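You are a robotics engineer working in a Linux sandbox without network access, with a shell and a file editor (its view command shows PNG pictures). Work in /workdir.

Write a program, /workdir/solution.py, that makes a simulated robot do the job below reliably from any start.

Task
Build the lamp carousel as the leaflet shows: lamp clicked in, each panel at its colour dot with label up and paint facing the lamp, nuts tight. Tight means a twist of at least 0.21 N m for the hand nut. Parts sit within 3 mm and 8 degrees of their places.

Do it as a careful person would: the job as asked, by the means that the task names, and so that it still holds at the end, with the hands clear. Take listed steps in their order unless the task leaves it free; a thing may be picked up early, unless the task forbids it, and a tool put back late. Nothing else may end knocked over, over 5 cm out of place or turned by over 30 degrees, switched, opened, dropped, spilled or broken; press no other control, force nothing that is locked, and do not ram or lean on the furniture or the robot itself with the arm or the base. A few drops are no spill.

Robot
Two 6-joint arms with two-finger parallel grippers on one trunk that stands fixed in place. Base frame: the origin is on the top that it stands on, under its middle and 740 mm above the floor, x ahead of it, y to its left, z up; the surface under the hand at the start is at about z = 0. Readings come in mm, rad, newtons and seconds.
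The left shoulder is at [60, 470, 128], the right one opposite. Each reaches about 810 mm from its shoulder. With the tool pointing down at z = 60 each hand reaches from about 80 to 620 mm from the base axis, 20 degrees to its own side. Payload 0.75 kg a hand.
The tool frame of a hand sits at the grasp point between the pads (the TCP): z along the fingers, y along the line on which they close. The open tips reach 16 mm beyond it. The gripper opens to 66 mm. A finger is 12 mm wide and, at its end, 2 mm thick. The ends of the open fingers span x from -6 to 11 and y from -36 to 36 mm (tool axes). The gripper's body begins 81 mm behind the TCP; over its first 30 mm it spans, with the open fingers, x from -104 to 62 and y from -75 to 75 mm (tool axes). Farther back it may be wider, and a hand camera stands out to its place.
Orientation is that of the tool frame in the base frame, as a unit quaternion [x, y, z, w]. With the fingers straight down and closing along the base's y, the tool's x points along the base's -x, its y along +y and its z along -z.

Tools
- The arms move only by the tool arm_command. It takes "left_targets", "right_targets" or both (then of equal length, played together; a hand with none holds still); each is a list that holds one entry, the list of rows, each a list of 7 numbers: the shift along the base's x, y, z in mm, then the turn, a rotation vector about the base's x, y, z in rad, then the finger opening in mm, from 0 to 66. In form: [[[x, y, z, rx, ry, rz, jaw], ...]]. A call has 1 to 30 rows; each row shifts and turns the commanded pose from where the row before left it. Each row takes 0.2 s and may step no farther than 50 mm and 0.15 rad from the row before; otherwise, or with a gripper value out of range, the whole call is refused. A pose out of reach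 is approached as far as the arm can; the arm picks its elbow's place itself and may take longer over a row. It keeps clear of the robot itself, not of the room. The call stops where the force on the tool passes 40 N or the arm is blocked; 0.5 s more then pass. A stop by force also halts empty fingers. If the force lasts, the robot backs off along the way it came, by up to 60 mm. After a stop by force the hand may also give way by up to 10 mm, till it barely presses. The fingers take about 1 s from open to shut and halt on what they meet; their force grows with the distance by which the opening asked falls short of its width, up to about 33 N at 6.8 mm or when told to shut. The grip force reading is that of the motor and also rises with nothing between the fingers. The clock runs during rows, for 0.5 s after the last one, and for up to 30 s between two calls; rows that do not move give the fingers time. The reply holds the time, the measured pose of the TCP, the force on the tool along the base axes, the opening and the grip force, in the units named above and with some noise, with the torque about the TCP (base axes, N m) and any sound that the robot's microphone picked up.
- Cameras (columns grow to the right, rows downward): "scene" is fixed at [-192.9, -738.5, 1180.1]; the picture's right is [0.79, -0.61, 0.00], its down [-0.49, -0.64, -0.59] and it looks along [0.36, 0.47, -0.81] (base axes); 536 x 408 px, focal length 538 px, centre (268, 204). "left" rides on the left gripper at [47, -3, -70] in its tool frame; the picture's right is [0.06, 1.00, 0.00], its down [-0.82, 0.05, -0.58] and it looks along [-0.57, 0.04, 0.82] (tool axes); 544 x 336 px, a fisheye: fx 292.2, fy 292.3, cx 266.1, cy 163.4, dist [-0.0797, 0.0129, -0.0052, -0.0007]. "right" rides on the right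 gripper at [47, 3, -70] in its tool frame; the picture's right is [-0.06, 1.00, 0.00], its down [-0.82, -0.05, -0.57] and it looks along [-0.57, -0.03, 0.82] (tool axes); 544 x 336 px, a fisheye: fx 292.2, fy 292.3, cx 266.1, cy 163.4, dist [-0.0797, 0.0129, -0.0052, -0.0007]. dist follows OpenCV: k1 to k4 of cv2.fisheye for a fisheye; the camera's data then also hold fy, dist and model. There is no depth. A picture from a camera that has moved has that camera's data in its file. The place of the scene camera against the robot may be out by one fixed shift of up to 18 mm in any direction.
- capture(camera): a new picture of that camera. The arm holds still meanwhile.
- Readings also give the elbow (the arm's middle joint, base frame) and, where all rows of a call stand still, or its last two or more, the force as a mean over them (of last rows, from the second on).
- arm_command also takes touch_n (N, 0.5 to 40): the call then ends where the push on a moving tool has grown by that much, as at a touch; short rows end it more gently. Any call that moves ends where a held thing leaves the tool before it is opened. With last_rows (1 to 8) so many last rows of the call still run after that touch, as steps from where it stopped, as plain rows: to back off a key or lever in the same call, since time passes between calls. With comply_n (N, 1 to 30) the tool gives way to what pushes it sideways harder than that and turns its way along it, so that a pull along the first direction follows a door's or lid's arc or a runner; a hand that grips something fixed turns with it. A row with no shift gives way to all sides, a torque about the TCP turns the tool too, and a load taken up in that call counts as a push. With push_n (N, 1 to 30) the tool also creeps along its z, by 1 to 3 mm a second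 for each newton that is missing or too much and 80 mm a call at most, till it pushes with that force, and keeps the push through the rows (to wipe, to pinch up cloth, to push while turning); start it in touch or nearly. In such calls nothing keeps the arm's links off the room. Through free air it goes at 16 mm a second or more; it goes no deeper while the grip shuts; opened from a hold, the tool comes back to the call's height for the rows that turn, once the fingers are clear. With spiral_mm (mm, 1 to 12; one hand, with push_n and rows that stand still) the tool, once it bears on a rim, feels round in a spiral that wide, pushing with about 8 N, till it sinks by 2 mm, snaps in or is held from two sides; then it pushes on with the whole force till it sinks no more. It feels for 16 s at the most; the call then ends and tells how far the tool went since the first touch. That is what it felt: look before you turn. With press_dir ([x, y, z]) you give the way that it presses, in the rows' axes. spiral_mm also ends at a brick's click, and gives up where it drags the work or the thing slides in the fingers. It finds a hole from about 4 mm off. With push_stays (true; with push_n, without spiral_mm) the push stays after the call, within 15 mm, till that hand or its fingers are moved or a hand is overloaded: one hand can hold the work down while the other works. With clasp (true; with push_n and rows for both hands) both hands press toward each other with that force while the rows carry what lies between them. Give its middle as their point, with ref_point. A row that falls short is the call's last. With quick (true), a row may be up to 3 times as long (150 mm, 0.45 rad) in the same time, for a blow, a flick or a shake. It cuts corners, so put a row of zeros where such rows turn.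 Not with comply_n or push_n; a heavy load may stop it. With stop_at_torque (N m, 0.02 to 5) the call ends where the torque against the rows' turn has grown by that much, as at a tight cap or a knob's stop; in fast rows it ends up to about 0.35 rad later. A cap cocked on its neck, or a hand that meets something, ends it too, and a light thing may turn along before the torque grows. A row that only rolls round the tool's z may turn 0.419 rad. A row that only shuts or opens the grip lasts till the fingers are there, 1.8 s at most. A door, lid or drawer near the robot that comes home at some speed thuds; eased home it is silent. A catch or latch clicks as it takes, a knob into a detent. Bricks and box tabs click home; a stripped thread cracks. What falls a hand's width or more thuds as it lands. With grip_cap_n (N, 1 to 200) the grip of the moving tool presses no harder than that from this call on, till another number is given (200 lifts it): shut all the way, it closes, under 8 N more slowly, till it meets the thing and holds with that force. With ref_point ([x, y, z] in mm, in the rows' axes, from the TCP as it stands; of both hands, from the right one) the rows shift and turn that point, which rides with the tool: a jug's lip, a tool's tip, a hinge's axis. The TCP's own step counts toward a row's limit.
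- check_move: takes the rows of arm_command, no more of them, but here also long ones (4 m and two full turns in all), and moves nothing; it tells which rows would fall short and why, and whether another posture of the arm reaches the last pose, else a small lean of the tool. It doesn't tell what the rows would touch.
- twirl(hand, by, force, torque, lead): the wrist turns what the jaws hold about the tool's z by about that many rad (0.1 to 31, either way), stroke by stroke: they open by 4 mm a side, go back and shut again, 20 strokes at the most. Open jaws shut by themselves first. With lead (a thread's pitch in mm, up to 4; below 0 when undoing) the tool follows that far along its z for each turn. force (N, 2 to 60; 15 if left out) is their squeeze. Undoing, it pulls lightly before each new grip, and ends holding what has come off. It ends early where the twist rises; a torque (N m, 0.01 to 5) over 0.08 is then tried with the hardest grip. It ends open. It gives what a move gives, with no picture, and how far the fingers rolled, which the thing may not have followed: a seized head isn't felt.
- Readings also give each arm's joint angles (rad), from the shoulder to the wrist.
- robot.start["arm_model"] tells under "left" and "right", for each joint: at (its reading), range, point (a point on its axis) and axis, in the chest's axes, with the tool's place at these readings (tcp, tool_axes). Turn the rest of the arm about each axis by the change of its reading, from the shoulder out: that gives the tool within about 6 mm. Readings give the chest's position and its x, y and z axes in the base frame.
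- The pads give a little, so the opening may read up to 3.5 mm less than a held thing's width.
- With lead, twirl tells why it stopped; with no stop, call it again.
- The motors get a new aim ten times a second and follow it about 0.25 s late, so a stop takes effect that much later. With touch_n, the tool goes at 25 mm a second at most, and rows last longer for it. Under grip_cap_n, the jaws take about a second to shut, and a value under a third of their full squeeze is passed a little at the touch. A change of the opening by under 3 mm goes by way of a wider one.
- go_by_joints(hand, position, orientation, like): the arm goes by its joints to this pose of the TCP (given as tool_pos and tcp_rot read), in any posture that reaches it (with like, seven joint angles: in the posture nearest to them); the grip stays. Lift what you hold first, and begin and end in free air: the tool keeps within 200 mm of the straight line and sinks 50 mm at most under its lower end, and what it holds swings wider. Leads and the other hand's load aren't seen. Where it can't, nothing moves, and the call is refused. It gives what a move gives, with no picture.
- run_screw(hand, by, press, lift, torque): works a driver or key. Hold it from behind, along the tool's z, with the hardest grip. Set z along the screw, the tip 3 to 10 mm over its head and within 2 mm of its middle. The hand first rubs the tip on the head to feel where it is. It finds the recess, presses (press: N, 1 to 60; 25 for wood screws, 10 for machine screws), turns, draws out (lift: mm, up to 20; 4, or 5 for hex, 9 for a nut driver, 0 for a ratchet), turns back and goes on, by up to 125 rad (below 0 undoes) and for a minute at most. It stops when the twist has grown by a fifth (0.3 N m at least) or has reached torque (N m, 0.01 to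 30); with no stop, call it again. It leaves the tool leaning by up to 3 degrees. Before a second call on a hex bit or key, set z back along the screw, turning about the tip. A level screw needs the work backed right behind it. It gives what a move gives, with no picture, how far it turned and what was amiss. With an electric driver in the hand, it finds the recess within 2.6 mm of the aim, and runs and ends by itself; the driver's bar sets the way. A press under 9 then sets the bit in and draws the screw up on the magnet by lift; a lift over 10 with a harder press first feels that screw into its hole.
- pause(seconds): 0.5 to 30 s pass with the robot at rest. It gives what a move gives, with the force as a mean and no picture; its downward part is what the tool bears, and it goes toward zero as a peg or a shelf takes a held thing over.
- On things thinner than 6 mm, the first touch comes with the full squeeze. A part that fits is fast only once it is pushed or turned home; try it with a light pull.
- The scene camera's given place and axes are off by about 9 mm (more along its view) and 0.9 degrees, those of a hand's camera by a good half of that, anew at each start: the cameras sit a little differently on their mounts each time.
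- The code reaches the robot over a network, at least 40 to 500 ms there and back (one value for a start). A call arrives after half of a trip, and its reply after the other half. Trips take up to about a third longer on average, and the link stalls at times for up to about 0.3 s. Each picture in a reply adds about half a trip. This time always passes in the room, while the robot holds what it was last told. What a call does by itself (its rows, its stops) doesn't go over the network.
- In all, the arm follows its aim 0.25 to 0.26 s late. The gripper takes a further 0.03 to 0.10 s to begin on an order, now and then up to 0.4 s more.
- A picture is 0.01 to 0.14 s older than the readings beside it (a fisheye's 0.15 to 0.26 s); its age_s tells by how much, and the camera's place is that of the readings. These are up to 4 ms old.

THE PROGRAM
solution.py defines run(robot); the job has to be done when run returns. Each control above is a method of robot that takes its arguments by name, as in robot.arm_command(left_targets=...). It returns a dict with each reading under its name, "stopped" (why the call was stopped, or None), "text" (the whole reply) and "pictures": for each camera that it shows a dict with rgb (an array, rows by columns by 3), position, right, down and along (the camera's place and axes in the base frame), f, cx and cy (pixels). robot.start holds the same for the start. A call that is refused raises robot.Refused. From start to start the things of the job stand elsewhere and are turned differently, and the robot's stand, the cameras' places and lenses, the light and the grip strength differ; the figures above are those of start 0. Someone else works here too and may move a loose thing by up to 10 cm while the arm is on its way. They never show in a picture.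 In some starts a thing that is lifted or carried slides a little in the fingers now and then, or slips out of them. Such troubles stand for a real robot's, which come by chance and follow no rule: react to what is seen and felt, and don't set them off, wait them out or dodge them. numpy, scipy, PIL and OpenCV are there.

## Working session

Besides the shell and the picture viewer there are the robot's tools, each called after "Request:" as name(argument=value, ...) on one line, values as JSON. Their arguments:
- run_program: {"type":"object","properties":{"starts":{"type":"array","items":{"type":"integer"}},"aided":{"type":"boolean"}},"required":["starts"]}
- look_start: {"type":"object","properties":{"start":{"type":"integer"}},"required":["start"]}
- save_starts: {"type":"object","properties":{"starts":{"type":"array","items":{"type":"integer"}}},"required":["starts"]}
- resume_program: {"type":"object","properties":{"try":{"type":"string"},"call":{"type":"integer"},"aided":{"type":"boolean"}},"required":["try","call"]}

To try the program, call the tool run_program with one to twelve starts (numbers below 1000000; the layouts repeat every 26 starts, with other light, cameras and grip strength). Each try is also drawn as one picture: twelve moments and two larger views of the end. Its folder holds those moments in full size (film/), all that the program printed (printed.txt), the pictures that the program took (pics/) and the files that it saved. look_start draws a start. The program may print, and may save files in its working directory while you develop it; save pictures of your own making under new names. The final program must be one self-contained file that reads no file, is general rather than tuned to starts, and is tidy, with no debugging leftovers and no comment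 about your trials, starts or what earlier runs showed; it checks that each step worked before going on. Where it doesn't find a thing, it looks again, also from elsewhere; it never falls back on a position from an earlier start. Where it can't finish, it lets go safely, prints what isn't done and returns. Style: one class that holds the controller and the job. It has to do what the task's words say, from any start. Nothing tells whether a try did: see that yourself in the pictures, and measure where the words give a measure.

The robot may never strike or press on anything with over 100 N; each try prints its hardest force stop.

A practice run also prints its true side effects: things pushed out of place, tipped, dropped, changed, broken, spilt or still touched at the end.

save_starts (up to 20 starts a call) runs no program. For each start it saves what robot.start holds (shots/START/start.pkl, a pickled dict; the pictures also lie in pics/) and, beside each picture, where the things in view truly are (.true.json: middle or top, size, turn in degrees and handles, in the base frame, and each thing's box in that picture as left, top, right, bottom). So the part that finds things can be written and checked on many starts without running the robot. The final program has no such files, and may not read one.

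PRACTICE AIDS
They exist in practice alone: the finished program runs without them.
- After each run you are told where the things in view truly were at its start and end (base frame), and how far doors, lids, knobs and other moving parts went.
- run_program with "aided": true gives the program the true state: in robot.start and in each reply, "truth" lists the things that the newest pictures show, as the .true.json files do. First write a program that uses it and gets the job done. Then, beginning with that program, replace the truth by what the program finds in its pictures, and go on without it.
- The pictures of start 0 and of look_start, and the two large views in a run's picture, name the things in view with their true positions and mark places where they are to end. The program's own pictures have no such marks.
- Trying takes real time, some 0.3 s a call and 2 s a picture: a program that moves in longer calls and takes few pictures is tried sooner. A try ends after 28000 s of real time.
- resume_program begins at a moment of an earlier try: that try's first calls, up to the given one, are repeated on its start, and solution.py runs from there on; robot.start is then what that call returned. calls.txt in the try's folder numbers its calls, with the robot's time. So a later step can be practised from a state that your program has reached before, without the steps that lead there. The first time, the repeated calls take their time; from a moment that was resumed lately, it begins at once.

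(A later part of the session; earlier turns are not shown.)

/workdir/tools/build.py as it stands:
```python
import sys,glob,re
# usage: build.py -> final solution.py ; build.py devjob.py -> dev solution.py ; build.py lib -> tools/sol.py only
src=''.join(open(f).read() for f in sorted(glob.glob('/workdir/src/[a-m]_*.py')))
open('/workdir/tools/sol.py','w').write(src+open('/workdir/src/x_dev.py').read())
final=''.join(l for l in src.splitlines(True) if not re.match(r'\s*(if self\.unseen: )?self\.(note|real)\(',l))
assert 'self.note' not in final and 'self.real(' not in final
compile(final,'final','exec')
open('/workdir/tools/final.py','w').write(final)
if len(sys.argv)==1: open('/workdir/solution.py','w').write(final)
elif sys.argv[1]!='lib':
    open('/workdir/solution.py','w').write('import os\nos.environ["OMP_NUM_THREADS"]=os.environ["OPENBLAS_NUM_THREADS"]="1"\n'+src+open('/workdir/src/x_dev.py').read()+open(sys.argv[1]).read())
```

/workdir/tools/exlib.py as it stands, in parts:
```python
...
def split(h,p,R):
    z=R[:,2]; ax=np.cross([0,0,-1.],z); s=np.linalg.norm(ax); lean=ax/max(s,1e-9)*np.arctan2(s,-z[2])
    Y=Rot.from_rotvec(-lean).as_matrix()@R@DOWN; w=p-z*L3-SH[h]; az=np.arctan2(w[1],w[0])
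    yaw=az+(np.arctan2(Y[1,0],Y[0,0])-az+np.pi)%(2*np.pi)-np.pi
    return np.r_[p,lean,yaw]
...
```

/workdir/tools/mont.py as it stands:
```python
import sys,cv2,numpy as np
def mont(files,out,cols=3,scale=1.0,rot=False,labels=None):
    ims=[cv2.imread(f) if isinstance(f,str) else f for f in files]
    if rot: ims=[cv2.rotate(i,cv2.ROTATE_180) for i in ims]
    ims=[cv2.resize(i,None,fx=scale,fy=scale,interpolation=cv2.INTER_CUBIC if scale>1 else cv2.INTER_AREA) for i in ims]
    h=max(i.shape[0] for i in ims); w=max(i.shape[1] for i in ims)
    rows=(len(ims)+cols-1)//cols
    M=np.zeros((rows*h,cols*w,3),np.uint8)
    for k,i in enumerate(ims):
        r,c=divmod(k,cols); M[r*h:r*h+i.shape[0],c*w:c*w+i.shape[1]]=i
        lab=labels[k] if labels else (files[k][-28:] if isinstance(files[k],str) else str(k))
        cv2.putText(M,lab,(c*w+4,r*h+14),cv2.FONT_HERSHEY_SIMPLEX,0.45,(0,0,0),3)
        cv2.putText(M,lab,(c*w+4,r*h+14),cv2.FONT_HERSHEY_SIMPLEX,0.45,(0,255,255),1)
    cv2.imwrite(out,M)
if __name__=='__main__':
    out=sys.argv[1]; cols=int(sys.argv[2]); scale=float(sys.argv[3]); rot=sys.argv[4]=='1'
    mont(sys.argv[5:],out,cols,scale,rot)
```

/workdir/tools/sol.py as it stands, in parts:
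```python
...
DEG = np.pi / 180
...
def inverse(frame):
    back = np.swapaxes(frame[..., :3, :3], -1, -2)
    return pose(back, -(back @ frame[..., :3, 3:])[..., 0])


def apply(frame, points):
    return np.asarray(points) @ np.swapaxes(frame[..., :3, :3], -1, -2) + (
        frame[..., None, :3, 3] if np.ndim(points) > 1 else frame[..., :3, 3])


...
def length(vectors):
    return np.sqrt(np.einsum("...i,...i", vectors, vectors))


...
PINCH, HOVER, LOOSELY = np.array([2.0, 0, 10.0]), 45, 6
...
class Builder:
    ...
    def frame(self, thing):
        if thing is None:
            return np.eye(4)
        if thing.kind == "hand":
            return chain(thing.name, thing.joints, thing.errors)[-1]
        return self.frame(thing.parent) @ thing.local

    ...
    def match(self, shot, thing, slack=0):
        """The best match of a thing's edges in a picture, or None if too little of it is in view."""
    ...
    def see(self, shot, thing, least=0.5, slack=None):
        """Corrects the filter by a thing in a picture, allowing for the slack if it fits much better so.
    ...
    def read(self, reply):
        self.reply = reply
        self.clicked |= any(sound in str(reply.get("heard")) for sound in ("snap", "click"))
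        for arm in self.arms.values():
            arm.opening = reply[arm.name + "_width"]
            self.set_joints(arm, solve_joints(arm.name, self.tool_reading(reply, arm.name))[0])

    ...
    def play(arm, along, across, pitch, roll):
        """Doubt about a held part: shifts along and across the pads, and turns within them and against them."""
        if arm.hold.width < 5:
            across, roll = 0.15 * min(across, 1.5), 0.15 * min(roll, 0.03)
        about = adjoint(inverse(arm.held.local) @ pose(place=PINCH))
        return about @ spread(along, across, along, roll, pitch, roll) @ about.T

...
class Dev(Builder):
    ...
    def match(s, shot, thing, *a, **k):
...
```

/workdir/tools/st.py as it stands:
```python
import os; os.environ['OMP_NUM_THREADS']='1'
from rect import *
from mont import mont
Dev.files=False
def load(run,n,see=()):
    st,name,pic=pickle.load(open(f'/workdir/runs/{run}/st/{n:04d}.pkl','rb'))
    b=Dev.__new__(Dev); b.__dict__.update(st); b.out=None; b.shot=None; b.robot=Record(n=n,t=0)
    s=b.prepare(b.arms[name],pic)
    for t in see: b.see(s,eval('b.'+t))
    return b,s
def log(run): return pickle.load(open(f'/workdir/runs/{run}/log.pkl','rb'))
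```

```bash
cd /workdir && sed -n 1030,1062p runs/031_start241/dev.txt | cut -c1-190; echo ......; sed -n 850,922p runs/031_start234/dev.txt | cut -c1-190
```

```text
[581 983s cpu42]   r sees base n36 sh0.83 sur0.5 [ 0.2 -0.4  0. ] [-0.1 -0.1  0.1] sg [0.9 1.  0.8] [0.2 0.2 0.2]
[581 983s cpu42]   r sees ring n57 sh0.97 sur5.7 [-0.3  0.2  0.7] [-0.1  0.4  0. ] sg [0.5 0.5 0.6] [0.2 0.2 0.2]
[581 983s cpu42]   r sees nut n37 sh0.98 sur0.4 [ 0.  -0.  -0.2] [-0.2 -0.1 -0.2] sg [0.7 0.4 1.1] [0.6 0.6 0.5]
[582 988s cpu42] travel l [406. 167. 183.] q [-0.38  0.31  1.56 -0.87  1.42  1.83] miss [ 1.2  1.  -0.4] [-0.1  0.2  0.1] 
[583 990s cpu42] jaw l 66.0 -> 65.6 0.0
[584 990s cpu42]   l sees base n124 sh0.80 sur0.7 [ 0.8  0.  -0.2] [ 0.1 -0.   0.1] sg [1.1 1.1 1.1] [0.2 0.2 0.2]
[584 990s cpu42]   l sees ring n86 sh0.82 sur1.0 [-0.2  0.1  0.4] [-0.1  0.  -0.1] sg [0.5 0.5 0.5] [0.2 0.2 0.2]
[584 990s cpu42]   l sees nut n62 sh0.48 sur0.3 [-0.3 -0.1  0.4] [-0.3  0.  -0.1] sg [0.8 0.6 1.1] [0.6 0.6 0.4]
[584 990s cpu42]   l sees nut n62 sh0.54 sur2.9 [ 0.5  0.2 -3.6] [-0.1  1.9  0.2] sg [0.8 0.6 1.1] [0.6 0.6 0.4]
[585 991s cpu42] slide r [  1.7   1.7 -10.7] miss [ 0.9 -0.4  1.8]
[586 991s cpu42]   r sees base n36 sh0.75 sur0.1 [ 0.1  0.  -0. ] [-0. -0. -0.] sg [0.4 0.5 0.4] [0.1 0.1 0.1]
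[586 991s cpu42]   r sees ring n52 sh0.98 sur1.2 [0.  0.1 0.1] [-0.   0.2  0. ] sg [0.3 0.3 0.4] [0.2 0.2 0.1]
[586 991s cpu42]   r sees nut n37 sh0.97 sur0.2 [ 0. -0. -0.] [-0.1  0.1 -0.1] sg [0.4 0.3 0.4] [0.5 0.5 0.4]
[587 991s cpu42]   l sees base n124 sh0.79 sur0.4 [ 0.2  0.1 -0. ] [ 0. -0.  0.] sg [0.4 0.5 0.4] [0.1 0.1 0.1]
[587 991s cpu42]   l sees ring n71 sh0.85 sur0.1 [-0. -0.  0.] [ 0.  0. -0.] sg [0.3 0.4 0.3] [0.1 0.1 0.1]
[587 991s cpu42]   l sees nut n61 sh0.63 sur12.1 [ 0.5  0.4 -1.3] [0.9 0.3 0.5] sg [0.5 0.4 0.4] [0.5 0.5 0.3]
[587 991s cpu42]   l sees nut n61 sh0.81 sur8.3 [-0.7  0.1 -2.1] [ 3.5 -2.5  0.3] sg [0.5 0.4 0.4] [0.5 0.5 0.3]
[588 993s cpu42] travel r [295.  15. 181.] q [ 1.14  0.74  0.6  -0.01  1.78  0.09] miss [0.4 0.4 0.4] [-0.2 -0.1 -0.1] 
[589 993s cpu42]   r sees base n35 sh0.69 sur0.4 [ 0.1 -0.4  0.2] [-0.1 -0.   0.1] sg [0.7 0.8 0.7] [0.2 0.2 0.2]
[589 993s cpu42]   r sees base n35 sh0.72 sur2.4 [-3.9  0.1 -0.6] [-0.  -0.1 -2.4] sg [0.7 0.8 0.7] [0.2 0.2 0.2]
[589 993s cpu42]   r sees ring n48 sh0.98 sur1.3 [-0.3 -0.1  0.1] [ 0.  0. -0.] sg [0.4 0.4 0.5] [0.2 0.2 0.2]
[589 993s cpu43]   r sees nut n36 sh0.96 sur3.9 [2.  0.9 0.1] [-0.7  1.3  0.5] sg [2.5 1.5 0.4] [0.6 1.  0.6]
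[590 993s cpu43]   l sees base n125 sh0.78 sur0.1 [ 0.1 -0.  -0. ] [ 0. -0.  0.] sg [0.3 0.4 0.3] [0.1 0.1 0.1]
[590 993s cpu43]   l sees ring n66 sh0.84 sur0.1 [ 0.  -0.   0.1] [-0.  0. -0.] sg [0.2 0.3 0.2] [0.1 0.1 0.1]
[590 993s cpu43]   l sees nut n63 sh0.55 sur2.1 [-0.3 -0.2  0.6] [ 0.1 -0.2  0. ] sg [0.5 0.4 0.5] [0.5 0.8 0.4]
[590 993s cpu43]   l sees nut n63 sh0.78 sur4.9 [1.2 0.5 0.2] [ 3.3 -5.7  0.1] sg [0.5 0.4 0.5] [0.5 0.8 0.4]
[591 999s cpu43] travel l [250. 370. 290.] q [-0.49 -0.45  1.79  0.05  1.84  0.04] miss [ 0.8  0.3 -0.3] [-0.1 -0.  -0. ] 
[591 999s cpu43] MISHAP the right arm has no free way
[592 1001s cpu43] slide r [ 0.  0. 35.] miss [-3.6 -4.6 -3.3]
[593 1005s cpu43] travel r [ 250. -370.  290.] q [ 0.51 -0.46  1.8   0.01  1.78 -0.03] miss [-0.7  0.3 -0.6] [-0.1 -0.2  0.1] 
[594 1008s cpu43] travel l [230. 430. 330.] q [-0.42 -0.51  1.71  0.23  2.04  1.24] miss [0.8 0.1 0.3] [-0.4  0.  -0.1] 
[596 1012s cpu43] travel l [120. 300. 330.] q [-1.16 -0.48  1.68 -0.03  2.04 -0.8 ] miss [ 0.1 -0.3  0.8] [-0.2 -0.   0.3] 
[598 1016s cpu43] travel l [300. 180. 330.] q [-0.88  0.14  1.04  0.04  2.    0.37] miss [ 0.2  1.7 -0.1] [ 0.  -0.  -0.3] 
......
[454 714s cpu34]   r sees spacer n41 sh0.79 sur4.6 [-0.5 -0.5  0.2] [-0.3  0.8 -0. ] sg [1.6 0.5 0.9] [0.2 0.7 1.7]
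[455 720s cpu34] travel l [361. 124. 191.] q [-0.56  0.41  1.33 -0.76  1.56  1.88] miss [-0.  -0.   0.2] [-0.1  0.1 -0.1] 
[456 721s cpu34] jaw l 66.0 -> 66.0 0.0
[457 721s cpu34]   l sees base n133 sh0.83 sur0.4 [ 0.5 -0.3  0.1] [-0.1 -0.1  0. ] sg [1.  1.1 1. ] [0.2 0.2 0.2]
[457 721s cpu34]   l sees spacer n66 sh0.76 sur60.4 [-6.2 -1.9 -1.7] [-1.5  4.6 -0. ] sg [1.8 1.  1. ] [0.3 0.7 1.7]
[457 721s cpu34]   l sees spacer n66 sh0.76 sur4.3 [-6.2 -2.1 -2.5] [-1.6  4.7  0. ] sg [1.8 1.  1. ] [0.3 0.7 1.7]
[458 728s cpu34] travel l [226. 184. 274.] q [-1.01 -0.44  1.94 -0.07  1.03  0.18] miss [-2.2 -0.3 -1.8] [ 0.2 -0.4  0.3] 
[459 728s cpu34]   l sees base n47 sh0.72 sur2.9 [ 1.8  0.9 -0.6] [ 0.2 -0.2  0.1] sg [1.3 1.1 0.9] [0.2 0.2 0.2]
[459 728s cpu34]   l sees spacer n71 sh0.80 sur1.8 [-0.   0.7  0.2] [ 0.5  0.4 -0. ] sg [1.5 1.3 0.9] [0.5 0.5 1.8]
[460 730s cpu34] travel r [267.  29. 276.] q [ 1.    0.32  1.12  0.5   1.22 -0.87] miss [ 0.2 -1.1 -1.4] [-0.   0.1  0.1] 
[461 731s cpu34] slide r [-1.2  0.9 -1. ] miss [ 0.1 -0.8 -0. ]
[462 731s cpu34]   r no view of base
[462 731s cpu34]   r sees spacer n39 sh0.76 sur2.1 [ 0.3 -0.5  0.1] [-0.3  0.  -0. ] sg [1.  0.7 0.9] [0.2 0.3 1.8]
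[463 731s cpu34]   l sees base n48 sh0.74 sur0.5 [ 0.2  0.2 -0. ] [ 0.  -0.   0.1] sg [0.5 0.6 0.5] [0.1 0.1 0.1]
[463 731s cpu34]   l sees spacer n71 sh0.91 sur6.3 [1.4 1.1 0. ] [ 0.4 -0.   0. ] sg [1.1 0.8 0.8] [0.2 0.3 1.8]
[464 732s cpu34] slide r [ 1.1 -0.4 -2.6] miss [-0.8  0.4  0.7]
[465 733s cpu34] slide r [ 0.8 -0.4 -0.7] miss [-0.7  0.3 -0.3]
[466 735s cpu34] slide r [ 0.7 -0.3  0.3] miss [ 0.4 -0.   1.4]
[467 736s cpu34] slide r [-0.4  0.  -1.4] miss [ 1.   0.  -0.1]
[468 737s cpu34] slide r [-1.  -0.   0.1] miss [ 0.8 -0.1 -0.1]
[469 738s cpu34] slide r [-0.8  0.1 -5.9] miss [-0.  -0.6 -0.3]
[469 738s cpu34] lower 134.0 [ -0.55   0.02 133.74   0.25  -0.07  -0.23] [3.2, 4.6, 1.2]
[470 739s cpu34] slide r [ 0.   0.6 -4.7] miss [-0.1 -0.8 -0.6]
[470 739s cpu34] lower 129.0 [ -0.83   0.07 128.44   0.14  -0.09  -0.42] [2.9, 5.3, 2.3]
[471 741s cpu34] slide r [ 0.1  0.8 -8.4] miss [ 0.1 -0.4  0.3]
[471 741s cpu34] lower 120.0 [ -0.36  -0.11 120.26   0.1   -0.13  -0.31] [3.7, 5.0, 1.0]
[472 742s cpu34] slide r [ -0.1   0.4 -28.3] miss [-0.6 -0.9 -0.4]
[472 742s cpu34] lower 92.0 [-0.76  0.6  91.63  0.1  -0.3  -0.23] [2.4, 4.4, 0.7]
[473 745s cpu34] slide r [  0.5   1.1 -39.6] miss [ 0.9 -0.1 -0.6]
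[473 745s cpu34] lower 52.0 [ 1.45 -1.78 51.41 -0.82 -1.49  0.29] [0.0, -0.6, 2.5]
[474 747s cpu35] slide r [ -0.4   1.1 -51.4] miss [ 8.4 -4.2 -0.6]
[474 747s cpu35] lower 0 [ -1.39 -10.15  -0.6   -0.91  -1.46  -1.  ] [1.5, -2.1, 2.6]
[475 747s cpu35]   r no view of base
[475 747s cpu35]   r sees spacer n38 sh0.33 sur2.6 [-0.1  0.5 -0. ] [ 0.3  0.2 -0. ] sg [1.3 0.6 1.1] [0.2 0.4 1.8]
[475 747s cpu35]   r sees spacer n38 sh0.24 sur0.9 [-4.8 -1.8 -0.2] [-0.8  2.4 -0. ] sg [1.3 0.6 1.1] [0.2 0.4 1.8]
[475 747s cpu35]   r sees spacer n38 sh0.30 sur1.6 [-0.1  0.3 -0. ] [ 0.2  0.1 -0. ] sg [1.3 0.6 1.1] [0.2 0.4 1.8]
[475 747s cpu35]   r sees spacer n38 sh0.26 sur3.8 [-51.5 -14.1  -2.3] [-7.2 26.4  0. ] sg [1.3 0.6 1.1] [0.2 0.4 1.8]
[475 747s cpu35]   r sees spacer n38 sh0.34 sur2.8 [-0.1  0.5 -0. ] [ 0.3  0.2 -0. ] sg [1.3 0.6 1.1] [0.2 0.4 1.8]
[475 747s cpu35]   r sees spacer n38 sh0.47 sur0.5 [-3.6 -5.9 -0.2] [-3.4  1.5  0.3] sg [1.3 0.6 1.1] [0.2 0.4 1.8]
[475 747s cpu35]   r sees spacer n38 sh0.31 sur1.8 [-0.1  0.3 -0. ] [ 0.3  0.1 -0. ] sg [1.3 0.6 1.1] [0.2 0.4 1.8]
[475 747s cpu35]   r sees spacer n38 sh0.29 sur4.4 [-58.4 -15.7  -2.5] [-7.7 28.4  0.1] sg [1.3 0.6 1.1] [0.2 0.4 1.8]
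[475 747s cpu35] UNSEEN 1 spacer
[476 747s cpu35]   l sees base n33 sh0.73 sur0.6 [ 0.4  0.1 -0.1] [ 0.  -0.1  0. ] sg [0.6 0.6 0.5] [0.1 0.1 0.1]
[476 747s cpu35]   l sees spacer n39 sh0.05 sur0.1 [-0.2  0.2 -0. ] [0. 0. 0.] sg [1.5 1.  1.2] [0.3 0.5 1.8]
[476 747s cpu35]   l sees spacer n39 sh0.05 sur0.2 [-1.2  0.2 -0. ] [0.  0.3 0. ] sg [1.5 1.  1.2] [0.3 0.5 1.8]
[476 747s cpu35]   l sees spacer n39 sh0.05 sur0.1 [-0.2  0.2 -0. ] [0. 0. 0.] sg [1.5 1.  1.2] [0.3 0.5 1.8]
[476 747s cpu35]   l sees spacer n39 sh0.54 sur11.6 [-74.3 -19.7  -0.5] [-9.1 34.4 -0. ] sg [1.5 1.  1.2] [0.3 0.5 1.8]
[476 747s cpu35]   l sees spacer n39 sh0.05 sur0.1 [-0.2  0.2 -0. ] [0. 0. 0.] sg [1.5 1.  1.2] [0.3 0.5 1.8]
[476 747s cpu35]   l sees spacer n39 sh0.10 sur1.4 [-0.9 13.5 -0.5] [6.5 0.5 0.1] sg [1.5 1.  1.2] [0.3 0.5 1.8]
[476 747s cpu35]   l sees spacer n39 sh0.05 sur0.1 [-0.2  0.2 -0. ] [0. 0. 0.] sg [1.5 1.  1.2] [0.3 0.5 1.8]
[476 747s cpu35]   l sees spacer n39 sh0.41 sur8.1 [-70.7 -17.1  -0.3] [-7.8 32.1 -0.1] sg [1.5 1.  1.2] [0.3 0.5 1.8]
[476 747s cpu35] UNSEEN 2 spacer
[476 747s cpu35] down? [-1.07 -9.61  0.12 -0.72 -1.56 -0.94]
[477 749s cpu35] jaw r 24.0 -> 23.4 0.1
[478 750s cpu35] slide r [  4.2 -22.2  26.7] miss [-0.8 -0.2  1.5]
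[479 750s cpu35]   l sees base n24 sh0.87 sur1.2 [ 0.2  0.2 -0.1] [ 0.  -0.   0.1] sg [0.4 0.6 0.5] [0.1 0.1 0.1]
[479 750s cpu35]   l sees spacer n74 sh0.06 sur0.2 [ 0.1 -0.3  0. ] [ 0.1  0.1 -0. ] sg [0.8 0.7 0.8] [0.6 1.2 0.9]
[479 750s cpu35]   l sees spacer n74 sh0.25 sur5.6 [-0.9  1.1  3.8] [-3.8 -1.1 -0. ] sg [0.8 0.7 0.8] [0.6 1.2 0.9]
[480 750s cpu35]   r sees right n104 sh0.72 sur0.3 [0. 0. 0.] [ 0. -0. -0.] sg [0.1 0.1 0.1] [0.1 0.1 0.1]
[480 750s cpu35]   r no view of base
[480 750s cpu35]   r sees spacer n28 sh0.20 sur2.8 [-0.2  1.6  0.4] [-0.1  0.3  0. ] sg [1.  1.1 1. ] [0.6 1.2 0.9]
[480 750s cpu35]   r sees spacer n28 sh0.27 sur3.3 [0.  0.3 1.8] [-3.1 -1.   0. ] sg [1.  1.1 1. ] [0.6 1.2 0.9]
[481 755s cpu35] travel r [318. -13. 104.] q [ 0.91  0.68  0.99  0.38  1.52 -1.77] miss [-0.4  0.3 -0.3] [ 0.  -0.   0.2] 
[482 756s cpu35] jaw r 66.0 -> 65.9 0.0
[483 756s cpu35]   r sees base n113 sh0.79 sur7.2 [-0.3  0.3  0.3] [ 0.1 -0.1  0.4] sg [0.8 0.9 0.9] [0.2 0.2 0.2]
[483 756s cpu35]   r sees spacer n74 sh0.23 sur0.1 [-0.2  0.1  0. ] [-0.  -0.2  0. ] sg [0.6 0.6 0.7] [0.6 1.2 0.9]
[483 756s cpu35]   r sees spacer n74 sh0.23 sur0.1 [-0.5  0.3 -0. ] [-0.  -0.1  0. ] sg [0.6 0.6 0.7] [0.6 1.2 0.9]
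[484 759s cpu36] travel l [285. 134.  91.] q [-0.76  0.06  2.11 -0.75  0.68  1.49] miss [-0.1  0.2 -0.3] [-0.3  0.1 -0. ] 
[485 759s cpu36]   l sees base n123 sh0.72 sur4.0 [-0.1  0.3 -0.2] [ 0.1 -0.1  0.2] sg [0.9 0.8 0.9] [0.2 0.2 0.2]
[485 759s cpu36]   l sees spacer n80 sh0.12 sur1.9 [-0.1 -0.9  0. ] [-0.   0.2  0. ] sg [0.7 0.6 0.7] [0.6 1.2 0.9]
[485 759s cpu36]   l sees spacer n80 sh0.24 sur9.9 [-0.4 -4.2 -6.8] [3.8 1.1 0. ] sg [0.7 0.6 0.7] [0.6 1.2 0.9]
[485 759s cpu36] MISHAP the spacer hasn't stayed in place
[486 764s cpu36] travel l [250. 370. 290.] q [-0.51 -0.46  1.81  0.02  1.74  0.01] miss [-0.  -1.8 -0.2] [-0.2  0.2 -0.2] 
```

```bash
cd /workdir && cat > tmp/s7.py <<'EOF'
import sys; sys.path.insert(0,'/workdir/tools')
from st import *
L=log(sys.argv[1])
for n,name,k,r in L:
    if int(sys.argv[2])<=n<=int(sys.argv[3]) and name!='capture':
        t=[x for x in k if 'targets' in x]
        if t:
            rows=np.array(k[t[0]][0]); side=t[0].split('_')[0]
            R=Rotation.identity()
            for w in rows: R=Rotation.from_rotvec(w[3:6])*R
            o={'left':'right','right':'left'}[side]
            print(n,side,len(rows),rows[:,:3].sum(0).round(1),R.as_rotvec(degrees=True).round(),'->',r[side+'_tool_pos'],'F',r[side+'_contact_force'],'T',r[side+'_torque'],'w',r[side+'_width'],'| other',r[o+'_tool_pos'],r[o+'_contact_force'],[str(r[x])[:200] for x in r if 'out of reach' in x],r.get('stopped'),r.get('heard'))
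        else: print(n,name,k.get('hand'),np.round(k.get('position',0)),r.get('stopped'))
EOF
python3 tmp/s7.py 031_start240 187 196 | cut -c1-250; echo;  python3 tmp/s7.py 031_start240 503 514 | cut -c1-250; python3 tools/mont.py tmp/m.png 2 0.7 0 runs/031_start240/ov/{0191,0193,0508,0511}.jpg
```

```text
187 left 4 [-2.1 -3.3 39.6] [0. 0. 0.] -> [99.3, 186.9, 156.0] F [0.7, 0.4, -2.5] T [-0.02, -0.01, -0.01] w 2.1 | other [251.1, -371.8, 292.9] [1.2, 0.6, 2.0] [] None None
189 left 30 [ 75.9 -99.9  82. ] [ -2.   6. 138.] -> [173.5, 79.5, 239.7] F [0.7, -3.6, 0.5] T [0.01, 0.01, 0.0] w 2.1 | other [251.0, -372.4, 292.6] [1.2, 0.5, 0.2] [] None None
190 left 5 [ -1.1   3.7 -71.5] [ 0.  0. -0.] -> [171.5, 85.5, 167.9] F [0.4, -4.5, 0.5] T [0.01, -0.01, 0.0] w 2.1 | other [250.9, -372.5, 292.6] [0.5, 0.2, -0.3] [] None None
192 right 24 [  18.2  325.  -137.4] [ 33.  -4. 111.] -> [271.9, -52.7, 146.2] F [-2.6, -3.5, -1.6] T [-0.06, -0.01, -0.01] w 59.6 | other [171.3, 86.2, 167.8] [1.3, -3.3, -0.3] [] None None
194 left 5 [ 4.4  2.9 -9. ] [-7.  5. -0.] -> [176.6, 87.8, 164.4] F [1.1, -3.0, 5.7] T [0.17, -0.04, 0.01] w 2.1 | other [271.8, -51.8, 146.2] [-1.4, -3.0, -0.5] [] None None
195 left 3 [-4.1  0.7 -3.4] [0. 0. 0.] -> [175.7, 88.6, 164.5] F [0.4, -2.6, 7.4] T [0.12, -0.04, 0.02] w 2.1 | other [271.8, -51.6, 146.3] [-2.5, -2.4, -0.1] [] None None
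196 left 30 [ 81.9 274.5 128.8] [  4. -13. -87.] -> [255.5, 362.7, 291.4] F [1.6, -1.8, 1.0] T [0.05, 0.02, 0.04] w 2.1 | other [271.6, -50.8, 146.6] [-1.3, -2.8, 0.1] [] None None

503 right 5 [-2.6  1.5 45.9] [0. 0. 0.] -> [300.4, -293.9, 163.6] F [0.4, 0.8, -2.6] T [0.03, -0.02, 0.0] w 11.9 | other [256.1, 366.1, 291.3] [1.1, -1.0, 0.2] [] None None
505 right 26 [-122.   416.8  121.1] [ 4.  0. -4.] -> [183.2, 124.3, 280.3] F [-0.1, -6.9, -3.3] T [-0.08, 0.03, 0.04] w 11.9 | other [255.8, 366.1, 291.4] [1.1, -0.8, -0.5] [] None None
507 left 18 [-191.6 -135.5 -137.9] [-30. -45.  -7.] -> [63.2, 232.4, 154.9] F [0.7, -0.6, 0.8] T [0.06, 0.0, 0.0] w 65.8 | other [183.1, 124.9, 280.9] [0.2, -4.4, -1.5] [] None None
509 left 30 [ 96.7 118.2 135.6] [ 50.  29. -85.] -> [158.4, 350.4, 288.2] F [-1.9, 1.2, -1.3] T [0.07, -0.01, 0.03] w 65.8 | other [182.6, 125.6, 281.0] [0.5, -2.8, -1.2] [] None None
510 left 10 [ 129.3 -114.6  -76.3] [-38.   3. -13.] -> [285.3, 234.2, 210.4] F [-3.6, 0.9, -0.6] T [0.04, 0.03, 0.01] w 65.8 | other [182.5, 125.8, 280.9] [0.0, -3.5, -1.8] [] None None
512 right 3 [ 6.3 -3.2 -2.8] [0. 0. 0.] -> [182.7, 125.9, 280.8] F [-0.8, 4.8, 5.7] T [-0.21, 0.04, -0.05] w 11.9 | other [285.7, 234.1, 210.6] [-3.2, 0.5, -1.2] [] None None
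513 left 23 [-34.1 128.5  83.9] [ 38.   8. 105.] -> [256.2, 363.6, 293.7] F [1.8, 0.4, -0.8] T [-0.07, -0.05, -0.04] w 65.8 | other [183.8, 124.3, 279.7] [-0.6, 0.5, 0.8] [] None None
514 right 22 [  62.7 -494.     0.9] [-29.  28. -30.] -> [252.6, -369.7, 290.4] F [2.0, 1.7, 1.5] T [0.0, -0.1, -0.03] w 11.9 | other [256.1, 363.5, 294.1] [1.3, -0.5, -0.3] [] None None
```

View /workdir/tmp/m.png

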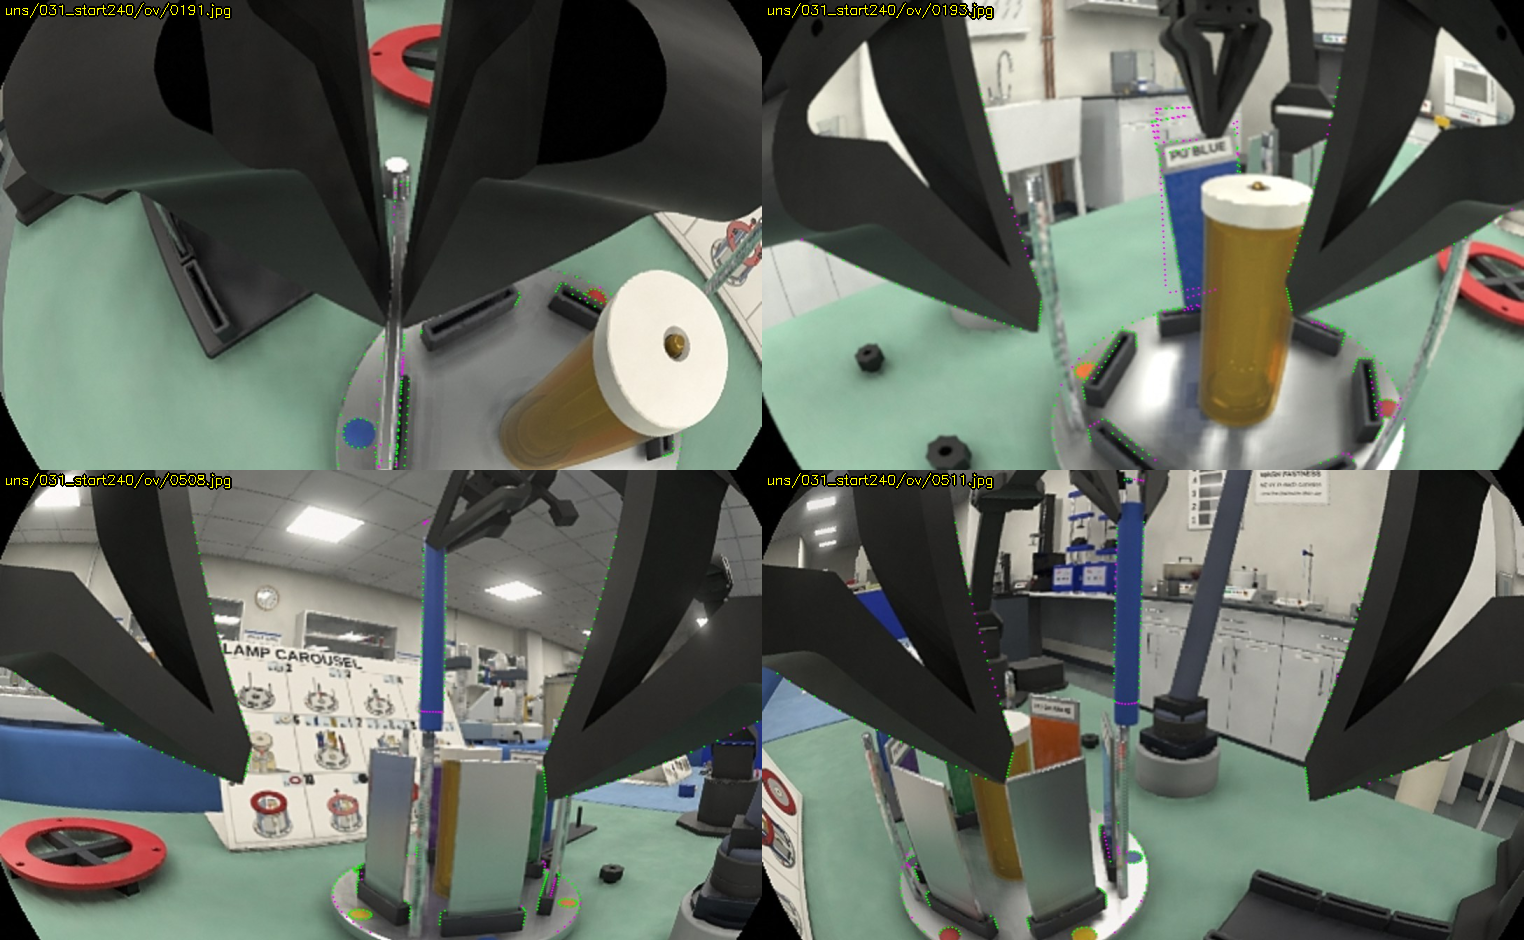

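```bash
cd /workdir && sed -n 120,223p src/b_vision.py
```

```text
    rows, columns = np.indices(rgb.shape[:2])
    free = np.hypot(columns - picture["cx"], rows - picture["cy"]) < 278
    free[:3] = free[-3:] = free[:, :3] = free[:, -3:] = False
    return Record(lens=picture, rgb=rgb, free=free)


def sample(image, pixels):
    return cv2.remap(image, pixels.astype(np.float32), None, cv2.INTER_LINEAR, borderMode=cv2.BORDER_REPLICATE)


def gradient(plane, blur):
    soft = cv2.GaussianBlur(plane, (0, 0), blur) * (blur / 50)
    return np.dstack([cv2.Sobel(soft, -1, 1, 0), cv2.Sobel(soft, -1, 0, 1)]).view(np.complex64)[..., 0]


def in_view(shot, pixels):
    column, row = (np.clip(pixels[..., k] + 0.5, 0, size - 1).astype(int) for k, size in enumerate(shot.free.shape[::-1]))
    return shot.free[row, column]


def edge_geometry(shot, edges, frame):
    """The pixels of edge points, their outward normals there, and how the pixels move with a twist of the thing."""
    points = apply(frame, edges[:, :3])
    pixels = project(shot.lens, points)
    slope = np.stack([(project(shot.lens, points + 0.05 * axis) - pixels) / 0.05 for axis in frame[:3, :3].T], -1)
    along = unit((slope @ edges[:, 3:6, None])[..., 0])
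    normals = along[:, ::-1] * (1, -1)
    normals *= np.where(((slope @ edges[:, 6:9, None])[..., 0] * normals).sum(1) < 0, -1, 1)[:, None]
    return pixels, normals, np.concatenate([slope, np.cross(edges[:, None, :3], slope)], 2)


def edge_offsets(shot, edges, pixels, normals, reach):
    """How far along its normal the best edge lies from each point, and how strong it is."""
    steps = np.arange(-reach - 1, reach + 1.1, 0.5)
    spots = pixels[:, None] + steps[:, None] * normals[:, None]
    colours = sum(sample(shot.rgb, spots + aside * normals[:, None, ::-1] * (1, -1)) for aside in (-1, 0, 1)) / 3
    profiles, each = np.array([cue(*cv2.split(colours)) for cue in CUES.values()]), np.arange(len(edges))
    profiles = profiles[edges[:, 9:].T.astype(int), each]
    fall, steps = (profiles[..., :-2] - profiles[..., 2:]).max(0), steps[1:-1]
    peaks = (fall[:, 1:-1] >= fall[:, 2:]) & (fall[:, 1:-1] > fall[:, :-2])
    worth = peaks * np.sqrt(np.maximum(fall[:, 1:-1], 0)) * np.exp(-0.5 * (steps[1:-1] / reach) ** 2)
    best = worth.argmax(1) + 1
    before, peak, after = (fall[each, best + k] for k in (-1, 0, 1))
    offsets = steps[best] + np.clip(0.25 * (before - after) / np.minimum(before - 2 * peak + after, -1e-6), -0.5, 0.5)
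    return offsets, np.clip((peak - 2.5) / 5, 0, 1) * (worth.max(1) > 0)


def rough_matches(shot, edges, frame, prior, rng):
    """A few likely twists of a thing, found by trying many that the prior allows."""
    edges = edges[np.unique(np.linspace(0, len(edges) - 1, 130).astype(int))]
    pixels, normals, slope = edge_geometry(shot, edges, frame)
    root = np.linalg.cholesky(prior)
    slope = (slope @ root).reshape(-1, 6)
    metric = slope.T @ slope / len(edges)
    scatter = np.sqrt(np.trace(metric))
    if scatter < 1:
        return [np.zeros(6)]
    height, width = shot.free.shape
    used, cues = np.unique(edges[:, 9:].T.astype(int), return_inverse=True)
    planes = [list(CUES.values())[cue](*cv2.split(shot.rgb)) for cue in used]
    gradients = {blur: np.array([gradient(plane, blur) for plane in planes]) for blur in (2.2, 1.0)}
    inward = -(normals[:, 0] - 1j * normals[:, 1]).astype(np.complex64)
    tries = rng.normal(size=(int(np.clip(25 * scatter ** 2, 400, 5000)), 6)) * 1.3
    stages = ((2.2, 3.0), (2.2, 2.0), (2.2, 1.2), (1.0, 0.8), (1.0, 0.5), (1.0, 0))
    for blur, step in stages[0 if scatter > 4 else 2:]:
        column, row = (np.clip(pixels[:, k] + 0.5 + tries @ slope[k::2].T, 0, size - 1).astype(int) for k, size in enumerate((width, height)))
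        answer = np.maximum(*[(gradients[blur][cue, row, column] * inward).real for cue in cues.reshape(2, -1)])
        score = 60 * (answer / (1 + abs(answer)) * shot.free[row, column]).mean(1) - 0.5 * (tries ** 2).sum(1)
        tries, kept = tries[np.argsort(-score)], []
        while len(tries) and len(kept) < (12 if step > 1 else 4):
            kept.append(tries[0])
            apart = tries - tries[0]
            tries = tries[(apart @ metric * apart).sum(1) > max(step, 1.3) ** 2]
        if step:
            jitter = np.linalg.cholesky(np.linalg.inv(metric / step ** 2 + 3 * np.eye(6)))
            tries = np.vstack([kept, np.repeat(kept, 600 // len(kept), 0) + rng.normal(size=(600 // len(kept) * len(kept), 6)) @ jitter.T * 0.7])
    return [root @ twist for twist in kept[:3]]


def edge_news(slope, normals, weight, offsets):
    """What offsets of edge points tell about a twist. Blur and light shift whole outlines, which is allowed for."""
    angle = heading(normals)
    bias = np.c_[1.5 + 0 * angle, 0.25 * np.stack([wave(k * angle) for wave in (np.cos, np.sin) for k in (1, 2)], 1)]
    both = np.c_[(normals[:, None] @ slope)[:, 0], offsets, bias]
    sums = both.T @ (both * weight[:, None]) * min(1, 6 / np.sqrt(len(both))) / 0.35 ** 2
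    taken = np.linalg.solve(sums[7:, 7:] + np.eye(5), sums[7:, :7])
    sums = sums[:7, :7] - sums[:7, 7:] @ taken
    return sums[:6, :6], sums[:6, 6], both[:, :7] - bias @ taken


def fine_match(shot, edges, frame, prior, twist, reaches):
    """The twist that lays the edges best on the picture, what the picture says about it, and the share that fits."""
    belief = np.linalg.inv(prior)
    for reach in reaches:
        pixels, normals, slope = edge_geometry(shot, edges, frame @ from_twist(twist))
        offsets, strength = edge_offsets(shot, edges, pixels, normals, reach)
        strength, miss = strength * in_view(shot, pixels), offsets
        for _ in range(3):
            news, pull, rest = edge_news(slope, normals, strength / (1 + (miss / (0.4 * reach)) ** 2) ** 2, offsets)
            step = np.linalg.solve(news + belief, pull - belief @ twist)
            miss = rest @ np.r_[-step, 1]
        twist = twist + step
    fits, surprise = strength * np.exp(-(miss / 1.1) ** 4), twist @ belief @ twist
    return Record(twist=twist, news=news, fits=fits, share=fits.mean(), surprise=surprise, score=60 * fits.mean() - 0.5 * surprise)
```

```bash
cd /workdir && cat > tmp/s8.py <<'EOF'
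import sys; sys.path.insert(0,'/workdir/tools')
from st import *
import glob,re,collections
tot=collections.Counter()
for d in sorted(glob.glob('runs/02[578]_start*')+glob.glob('runs/031_start*')):
    lines=open(d+'/dev.txt').read().split('\n')
    for i,l in enumerate(lines):
        if ' down? ' in l:
            n=int(l[1:].split()[0])
            try: st,name,pic=pickle.load(open(f'{d}/st/{n:04d}.pkl','rb'))
            except FileNotFoundError: continue
            arm=[a for a in st['arms'].values() if a.held][0]; mv=st['move']; t=arm.held
            g=inverse(t.local); dp=apply(g,PINCH)-apply(mv.grip,PINCH); da=length(g[2,:3]-mv.grip[2,:3])/DEG
            tot[t.kind]+=1
            un='UNSEEN' in lines[i-1] and lines[i-1].split('UNSEEN')[1]
            if abs(dp[2])>4 or da>6 or un: print(d[5:],n,t.name,dp.round(1),round(da),un or '')
print(tot)
EOF
python3 tmp/s8.py
```

```text
027_start134 208 blue panel [ 0.5  1.4 10.3] 6 
027_start134 376 green panel [ 0.1 -0.8  6.7] 1 
027_start134 584 spacer [0.3 0.3 6.5] 4 
027_start137 241 yellow panel [0.2 1.1 6.7] 3 
027_start137 433 purple panel [ 0.1 -0.8  5. ] 1 
027_start139 481 spacer [-0.7 -0.2 11.8] 1 
027_start140 219 lid [-0.2 -0.2 -2.8] 15 
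027_start141 570 yellow panel [ 0.1  8.1 11.8] 6  1 yellow panel
027_start141 822 purple panel [0.1 0.4 4.5] 3 
028_start146 613 ring [ 0.2 -0.5  4.2] 2 
028_start147 339 yellow panel [0.4 0.2 4.2] 1 
028_start147 608 purple panel [ 0.7 -6.2 11.8] 9 
028_start155 885 orange panel [-3.7 58.5 38.8] 28 
028_start155 888 orange panel [-4.1 59.  41.8] 30 
028_start170 484 orange panel [-0.2 -1.5  9.5] 2 
028_start171 410 purple panel [0.2 0.8 5.9] 1 
028_start176 331 red panel [-0.1  5.3 16.7] 14 
028_start176 366 red panel [ 0.1 -0.8  9.5] 4 
028_start197 89 lamp [ 1.8  1.5 -2. ] 7 
028_start197 117 lamp [ 5.1  3.2 -2. ] 10 
031_start230 319 orange panel [0.1 2.2 9.8] 3 
031_start231 138 wide tube [-2.  -2.  -4.4] 0 
031_start231 345 orange panel [-0.2  2.1  4.1] 1 
031_start232 506 spacer [ 2.3  0.8 15.7] 18 
031_start233 287 yellow panel [ 0.1 -0.9  5.9] 1 
031_start234 363 orange panel [ 0.  -3.  10.4] 5 
031_start234 476 spacer [-4.8 -1.1  2.8] 7  2 spacer
031_start237 144 wide tube [0.1 0.2 8.8] 1 
031_start237 241 yellow panel [ 0.2  6.  12.9] 2 
031_start240 102 narrow tube [ 2.   1.9 11.6] 0 
031_start240 233 blue panel [ 0.1 -1.9 13.8] 11 
031_start240 392 orange panel [ 0.1 -1.7  5. ] 1 
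Counter({'panel': 239, 'spacer': 111, 'lamp': 40, 'narrow tube': 36, 'wide tube': 35, 'lid': 35, 'ring': 33})
```

```bash
cd /workdir && cat > tmp/s9.py <<'EOF'
import sys; sys.path.insert(0,'/workdir/tools')
from st import *
import glob,re,collections
Dev.quiet=True
out=[]
for d in sorted(glob.glob('runs/031_start*'))[int(sys.argv[1])::2]:
    lines=open(d+'/dev.txt').read().split('\n')
    for p in sorted(glob.glob(d+'/st/*.pkl')):
        n=int(os.path.basename(p)[:4])
        st,name,pic=pickle.load(open(p,'rb'))
        arms=[a for a in st['arms'].values() if a.held]
        if not arms: continue
        b,s=load(d[5:],n); arm=[a for a in b.arms.values() if a.held][0]; t=arm.held
        b.see(s,b.base,0.45)
        down=np.r_[b.frame(t)[2,:3],0,0,0]; slid=np.outer(down,down)*100+b.play(arm,1,0.2,0.02,0.003)
        f=b.match(s,t)
        if f is None: continue
        g=b.match(s,t,slid)
        dz=-g.twist@down+f.twist@down; sofar=(apply(inverse(t.local),PINCH)-apply(b.move.grip,PINCH))[2]
        out.append((d[5:],n,t.name,'own' if s.arm is arm else 'other',len(f.edges),f.share,g.share,g.score-f.score,dz,sofar))
        if g.score-f.score>1.5 and abs(dz)>3: print('%s %d %-12s %-5s n%d sh %.2f %.2f gain %.1f dz %.1f sofar %.1f'%out[-1],flush=True)
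print(len(out))
EOF
python3 tools/build.py lib; (python3 tmp/s9.py 0 > tmp/o1.txt & python3 tmp/s9.py 1 > tmp/o2.txt; wait); cat tmp/o1.txt tmp/o2.txt | sed 's/031_start//'
```

```text
230 226 yellow panel own   n39 sh 0.74 0.91 gain 12.0 dz 4.7 sofar -0.5
230 228 yellow panel other n54 sh 0.65 0.93 gain 19.5 dz 3.6 sofar -0.9
230 270 red panel    other n49 sh 0.90 0.96 gain 6.1 dz 4.1 sofar 1.0
230 279 red panel    own   n46 sh 0.81 0.92 gain 6.5 dz 5.8 sofar 0.8
230 302 orange panel own   n56 sh 0.70 0.71 gain 2.5 dz 5.0 sofar -0.5
230 304 orange panel other n89 sh 0.61 0.92 gain 19.3 dz 8.8 sofar -0.3
232 474 spacer       other n64 sh 0.67 0.75 gain 3.6 dz 12.5 sofar -1.4
232 476 spacer       other n60 sh 0.40 0.63 gain 18.9 dz 14.9 sofar -1.0
232 481 spacer       other n59 sh 0.53 0.66 gain 14.0 dz 8.7 sofar -3.8
232 486 spacer       other n62 sh 0.40 0.67 gain 19.2 dz 9.4 sofar 3.8
232 490 spacer       own   n65 sh 0.46 0.98 gain 23.8 dz 9.1 sofar 7.9
232 821 nut          other n48 sh 0.49 0.52 gain 1.5 dz 3.0 sofar 0.6
234 194 blue panel   own   n64 sh 0.68 0.72 gain 3.0 dz 6.2 sofar -0.3
234 343 orange panel other n26 sh 0.36 0.98 gain 29.9 dz 11.3 sofar -0.7
234 349 orange panel own   n106 sh 0.64 0.68 gain 2.8 dz 4.2 sofar 3.3
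234 353 orange panel own   n80 sh 0.90 0.99 gain 10.6 dz 9.0 sofar 10.1
234 362 orange panel own   n58 sh 0.92 0.95 gain 2.3 dz 6.3 sofar 10.3
234 386 green panel  own   n106 sh 0.76 0.79 gain 2.2 dz 6.3 sofar 0.3
234 391 green panel  own   n107 sh 0.74 0.78 gain 2.7 dz 6.5 sofar 0.2
234 418 purple panel own   n65 sh 0.69 0.73 gain 7.2 dz -7.5 sofar -0.6
234 457 spacer       other n66 sh 0.76 0.89 gain 28.9 dz 16.9 sofar 0.5
234 475 spacer       own   n38 sh 0.31 0.37 gain 3.2 dz -5.0 sofar 2.8
236 175 blue panel   own   n79 sh 0.94 0.97 gain 2.4 dz -3.3 sofar -0.2
236 587 nut          own   n50 sh 0.32 0.33 gain 9.9 dz 3.8 sofar -6.2
238 186 lid          other n77 sh 0.47 0.76 gain 16.2 dz 11.3 sofar -1.8
238 192 lid          other n79 sh 0.47 0.58 gain 7.8 dz 16.8 sofar -0.9
238 218 blue panel   own   n65 sh 0.82 0.87 gain 3.8 dz 8.6 sofar -0.1
238 315 red panel    own   n100 sh 0.85 0.85 gain 2.1 dz 8.5 sofar 0.7
238 364 orange panel own   n46 sh 0.75 0.78 gain 1.7 dz 10.3 sofar 0.9
240 65 narrow tube  own   n50 sh 0.67 0.78 gain 6.8 dz 12.1 sofar 0.2
240 67 narrow tube  own   n49 sh 0.65 0.74 gain 5.1 dz 11.3 sofar 0.2
240 70 narrow tube  other n75 sh 0.72 0.94 gain 13.6 dz 11.5 sofar 0.2
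240 73 narrow tube  other n83 sh 0.48 0.80 gain 18.6 dz 11.6 sofar -0.2
240 188 blue panel   own   n48 sh 0.58 0.73 gain 11.3 dz 9.2 sofar -2.3
240 193 blue panel   other n68 sh 0.22 0.70 gain 11.3 dz 15.7 sofar -1.6
240 203 blue panel   other n16 sh 0.68 0.95 gain 14.1 dz 7.4 sofar 1.4
240 209 blue panel   other n95 sh 0.53 0.78 gain 12.9 dz 13.6 sofar 1.4
240 211 blue panel   other n91 sh 0.66 0.91 gain 16.1 dz 9.4 sofar 1.4
240 375 orange panel own   n59 sh 0.78 0.86 gain 3.8 dz 19.2 sofar -0.5
240 377 orange panel other n89 sh 0.70 0.95 gain 17.9 dz 4.5 sofar -0.4
240 379 orange panel other n95 sh 0.66 0.88 gain 17.4 dz 4.1 sofar 0.6
240 506 spacer       own   n33 sh 0.73 0.76 gain 2.6 dz -4.1 sofar 0.2
240 508 spacer       other n65 sh 0.78 0.97 gain 10.3 dz 11.2 sofar 0.2
240 511 spacer       other n66 sh 0.76 0.92 gain 12.1 dz 13.0 sofar 0.3
240 526 spacer       other n67 sh 0.83 1.00 gain 9.5 dz 8.0 sofar -0.4
240 528 spacer       other n64 sh 0.82 0.95 gain 7.4 dz 15.5 sofar -0.4
240 530 spacer       other n59 sh 0.84 0.98 gain 9.0 dz 10.4 sofar -0.4
240 535 spacer       other n66 sh 0.78 1.00 gain 12.6 dz 10.9 sofar 0.3
240 537 spacer       other n68 sh 0.80 1.00 gain 12.6 dz 10.3 sofar 0.5
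240 540 spacer       other n68 sh 0.80 1.00 gain 11.4 dz 10.8 sofar 0.8
240 556 spacer       other n68 sh 0.80 1.00 gain 11.8 dz 10.6 sofar 1.0
240 568 spacer       other n50 sh 0.88 0.98 gain 14.3 dz 7.8 sofar 0.7
240 905 nut          other n50 sh 0.37 0.65 gain 17.1 dz 3.4 sofar -0.2
877
231 186 blue panel   own   n36 sh 0.70 0.81 gain 6.6 dz 12.7 sofar -0.4
231 222 yellow panel own   n83 sh 0.66 0.69 gain 2.1 dz -4.9 sofar 0.7
231 262 red panel    own   n99 sh 0.85 0.88 gain 3.6 dz 6.2 sofar -1.5
231 326 orange panel own   n35 sh 0.88 0.89 gain 2.0 dz -3.7 sofar -1.2
231 330 orange panel other n84 sh 0.68 0.92 gain 15.4 dz 4.1 sofar -1.5
231 334 orange panel own   n35 sh 0.88 0.92 gain 2.8 dz 9.9 sofar 3.9
231 344 orange panel own   n18 sh 0.73 0.83 gain 6.7 dz 9.2 sofar 4.0
231 561 ring         own   n43 sh 0.62 0.86 gain 13.6 dz 4.0 sofar 1.7
231 727 nut          own   n45 sh 0.02 0.26 gain 13.6 dz 7.3 sofar 4.3
233 196 blue panel   own   n101 sh 0.94 0.94 gain 2.6 dz -5.3 sofar -0.7
233 258 yellow panel own   n66 sh 0.67 0.84 gain 9.0 dz 9.5 sofar 0.5
233 276 yellow panel own   n62 sh 0.62 0.87 gain 12.3 dz 11.2 sofar 0.7
233 277 yellow panel other n117 sh 0.69 0.80 gain 10.0 dz 3.3 sofar 0.7
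233 329 red panel    own   n109 sh 0.91 0.93 gain 2.8 dz -8.1 sofar -0.4
233 441 green panel  other n85 sh 0.61 0.68 gain 3.2 dz -12.0 sofar -0.3
235 181 blue panel   own   n108 sh 0.81 0.89 gain 3.8 dz 7.3 sofar -0.1
235 184 blue panel   own   n108 sh 0.86 0.92 gain 2.6 dz 5.3 sofar -0.3
235 253 red panel    own   n108 sh 0.92 0.96 gain 2.0 dz 5.1 sofar -0.5
235 257 red panel    own   n108 sh 0.88 0.94 gain 2.4 dz 7.5 sofar -1.0
235 265 red panel    own   n80 sh 0.94 0.93 gain 2.4 dz 11.1 sofar -1.2
235 328 orange panel own   n110 sh 0.86 0.93 gain 3.6 dz 5.2 sofar -1.0
235 334 orange panel own   n111 sh 0.86 0.93 gain 4.5 dz 7.5 sofar -1.0
237 105 wide tube    own   n74 sh 0.72 1.00 gain 17.2 dz 12.7 sofar -2.9
237 107 wide tube    own   n76 sh 0.72 0.81 gain 4.0 dz 11.5 sofar -2.0
237 109 wide tube    other n84 sh 0.62 0.85 gain 20.0 dz 8.0 sofar -2.1
237 113 wide tube    own   n82 sh 0.73 0.83 gain 6.2 dz 3.6 sofar 6.8
237 116 wide tube    own   n82 sh 0.72 0.85 gain 8.0 dz 3.3 sofar 6.6
237 219 yellow panel own   n62 sh 0.57 0.77 gain 5.2 dz 8.4 sofar -0.4
237 224 yellow panel other n59 sh 0.14 0.85 gain 29.3 dz 15.3 sofar -0.4
237 332 orange panel own   n80 sh 0.78 0.82 gain 4.5 dz 4.8 sofar -0.6
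237 336 orange panel own   n86 sh 0.82 0.90 gain 4.9 dz 9.0 sofar 0.0
237 492 spacer       own   n45 sh 0.93 0.93 gain 2.1 dz -3.4 sofar 0.0
237 620 nut          own   n40 sh 0.08 0.35 gain 15.4 dz -10.2 sofar 3.4
239 262 red panel    own   n112 sh 0.87 0.91 gain 2.0 dz 5.8 sofar -0.4
239 266 red panel    own   n107 sh 0.94 0.95 gain 1.8 dz 6.2 sofar -1.0
239 292 red panel    own   n94 sh 0.77 0.91 gain 4.6 dz 3.9 sofar -0.8
241 293 red panel    own   n110 sh 0.83 0.87 gain 3.6 dz 8.6 sofar 1.2
241 296 red panel    own   n109 sh 0.76 0.79 gain 1.9 dz 5.6 sofar 1.9
875
```

```bash
cd /workdir && python3 tools/mont.py tmp/m.png 3 0.5 0 runs/031_start234/ov/{0454,0457,0459,0463,0475,0476}.jpg
```

```text
(no output)
```

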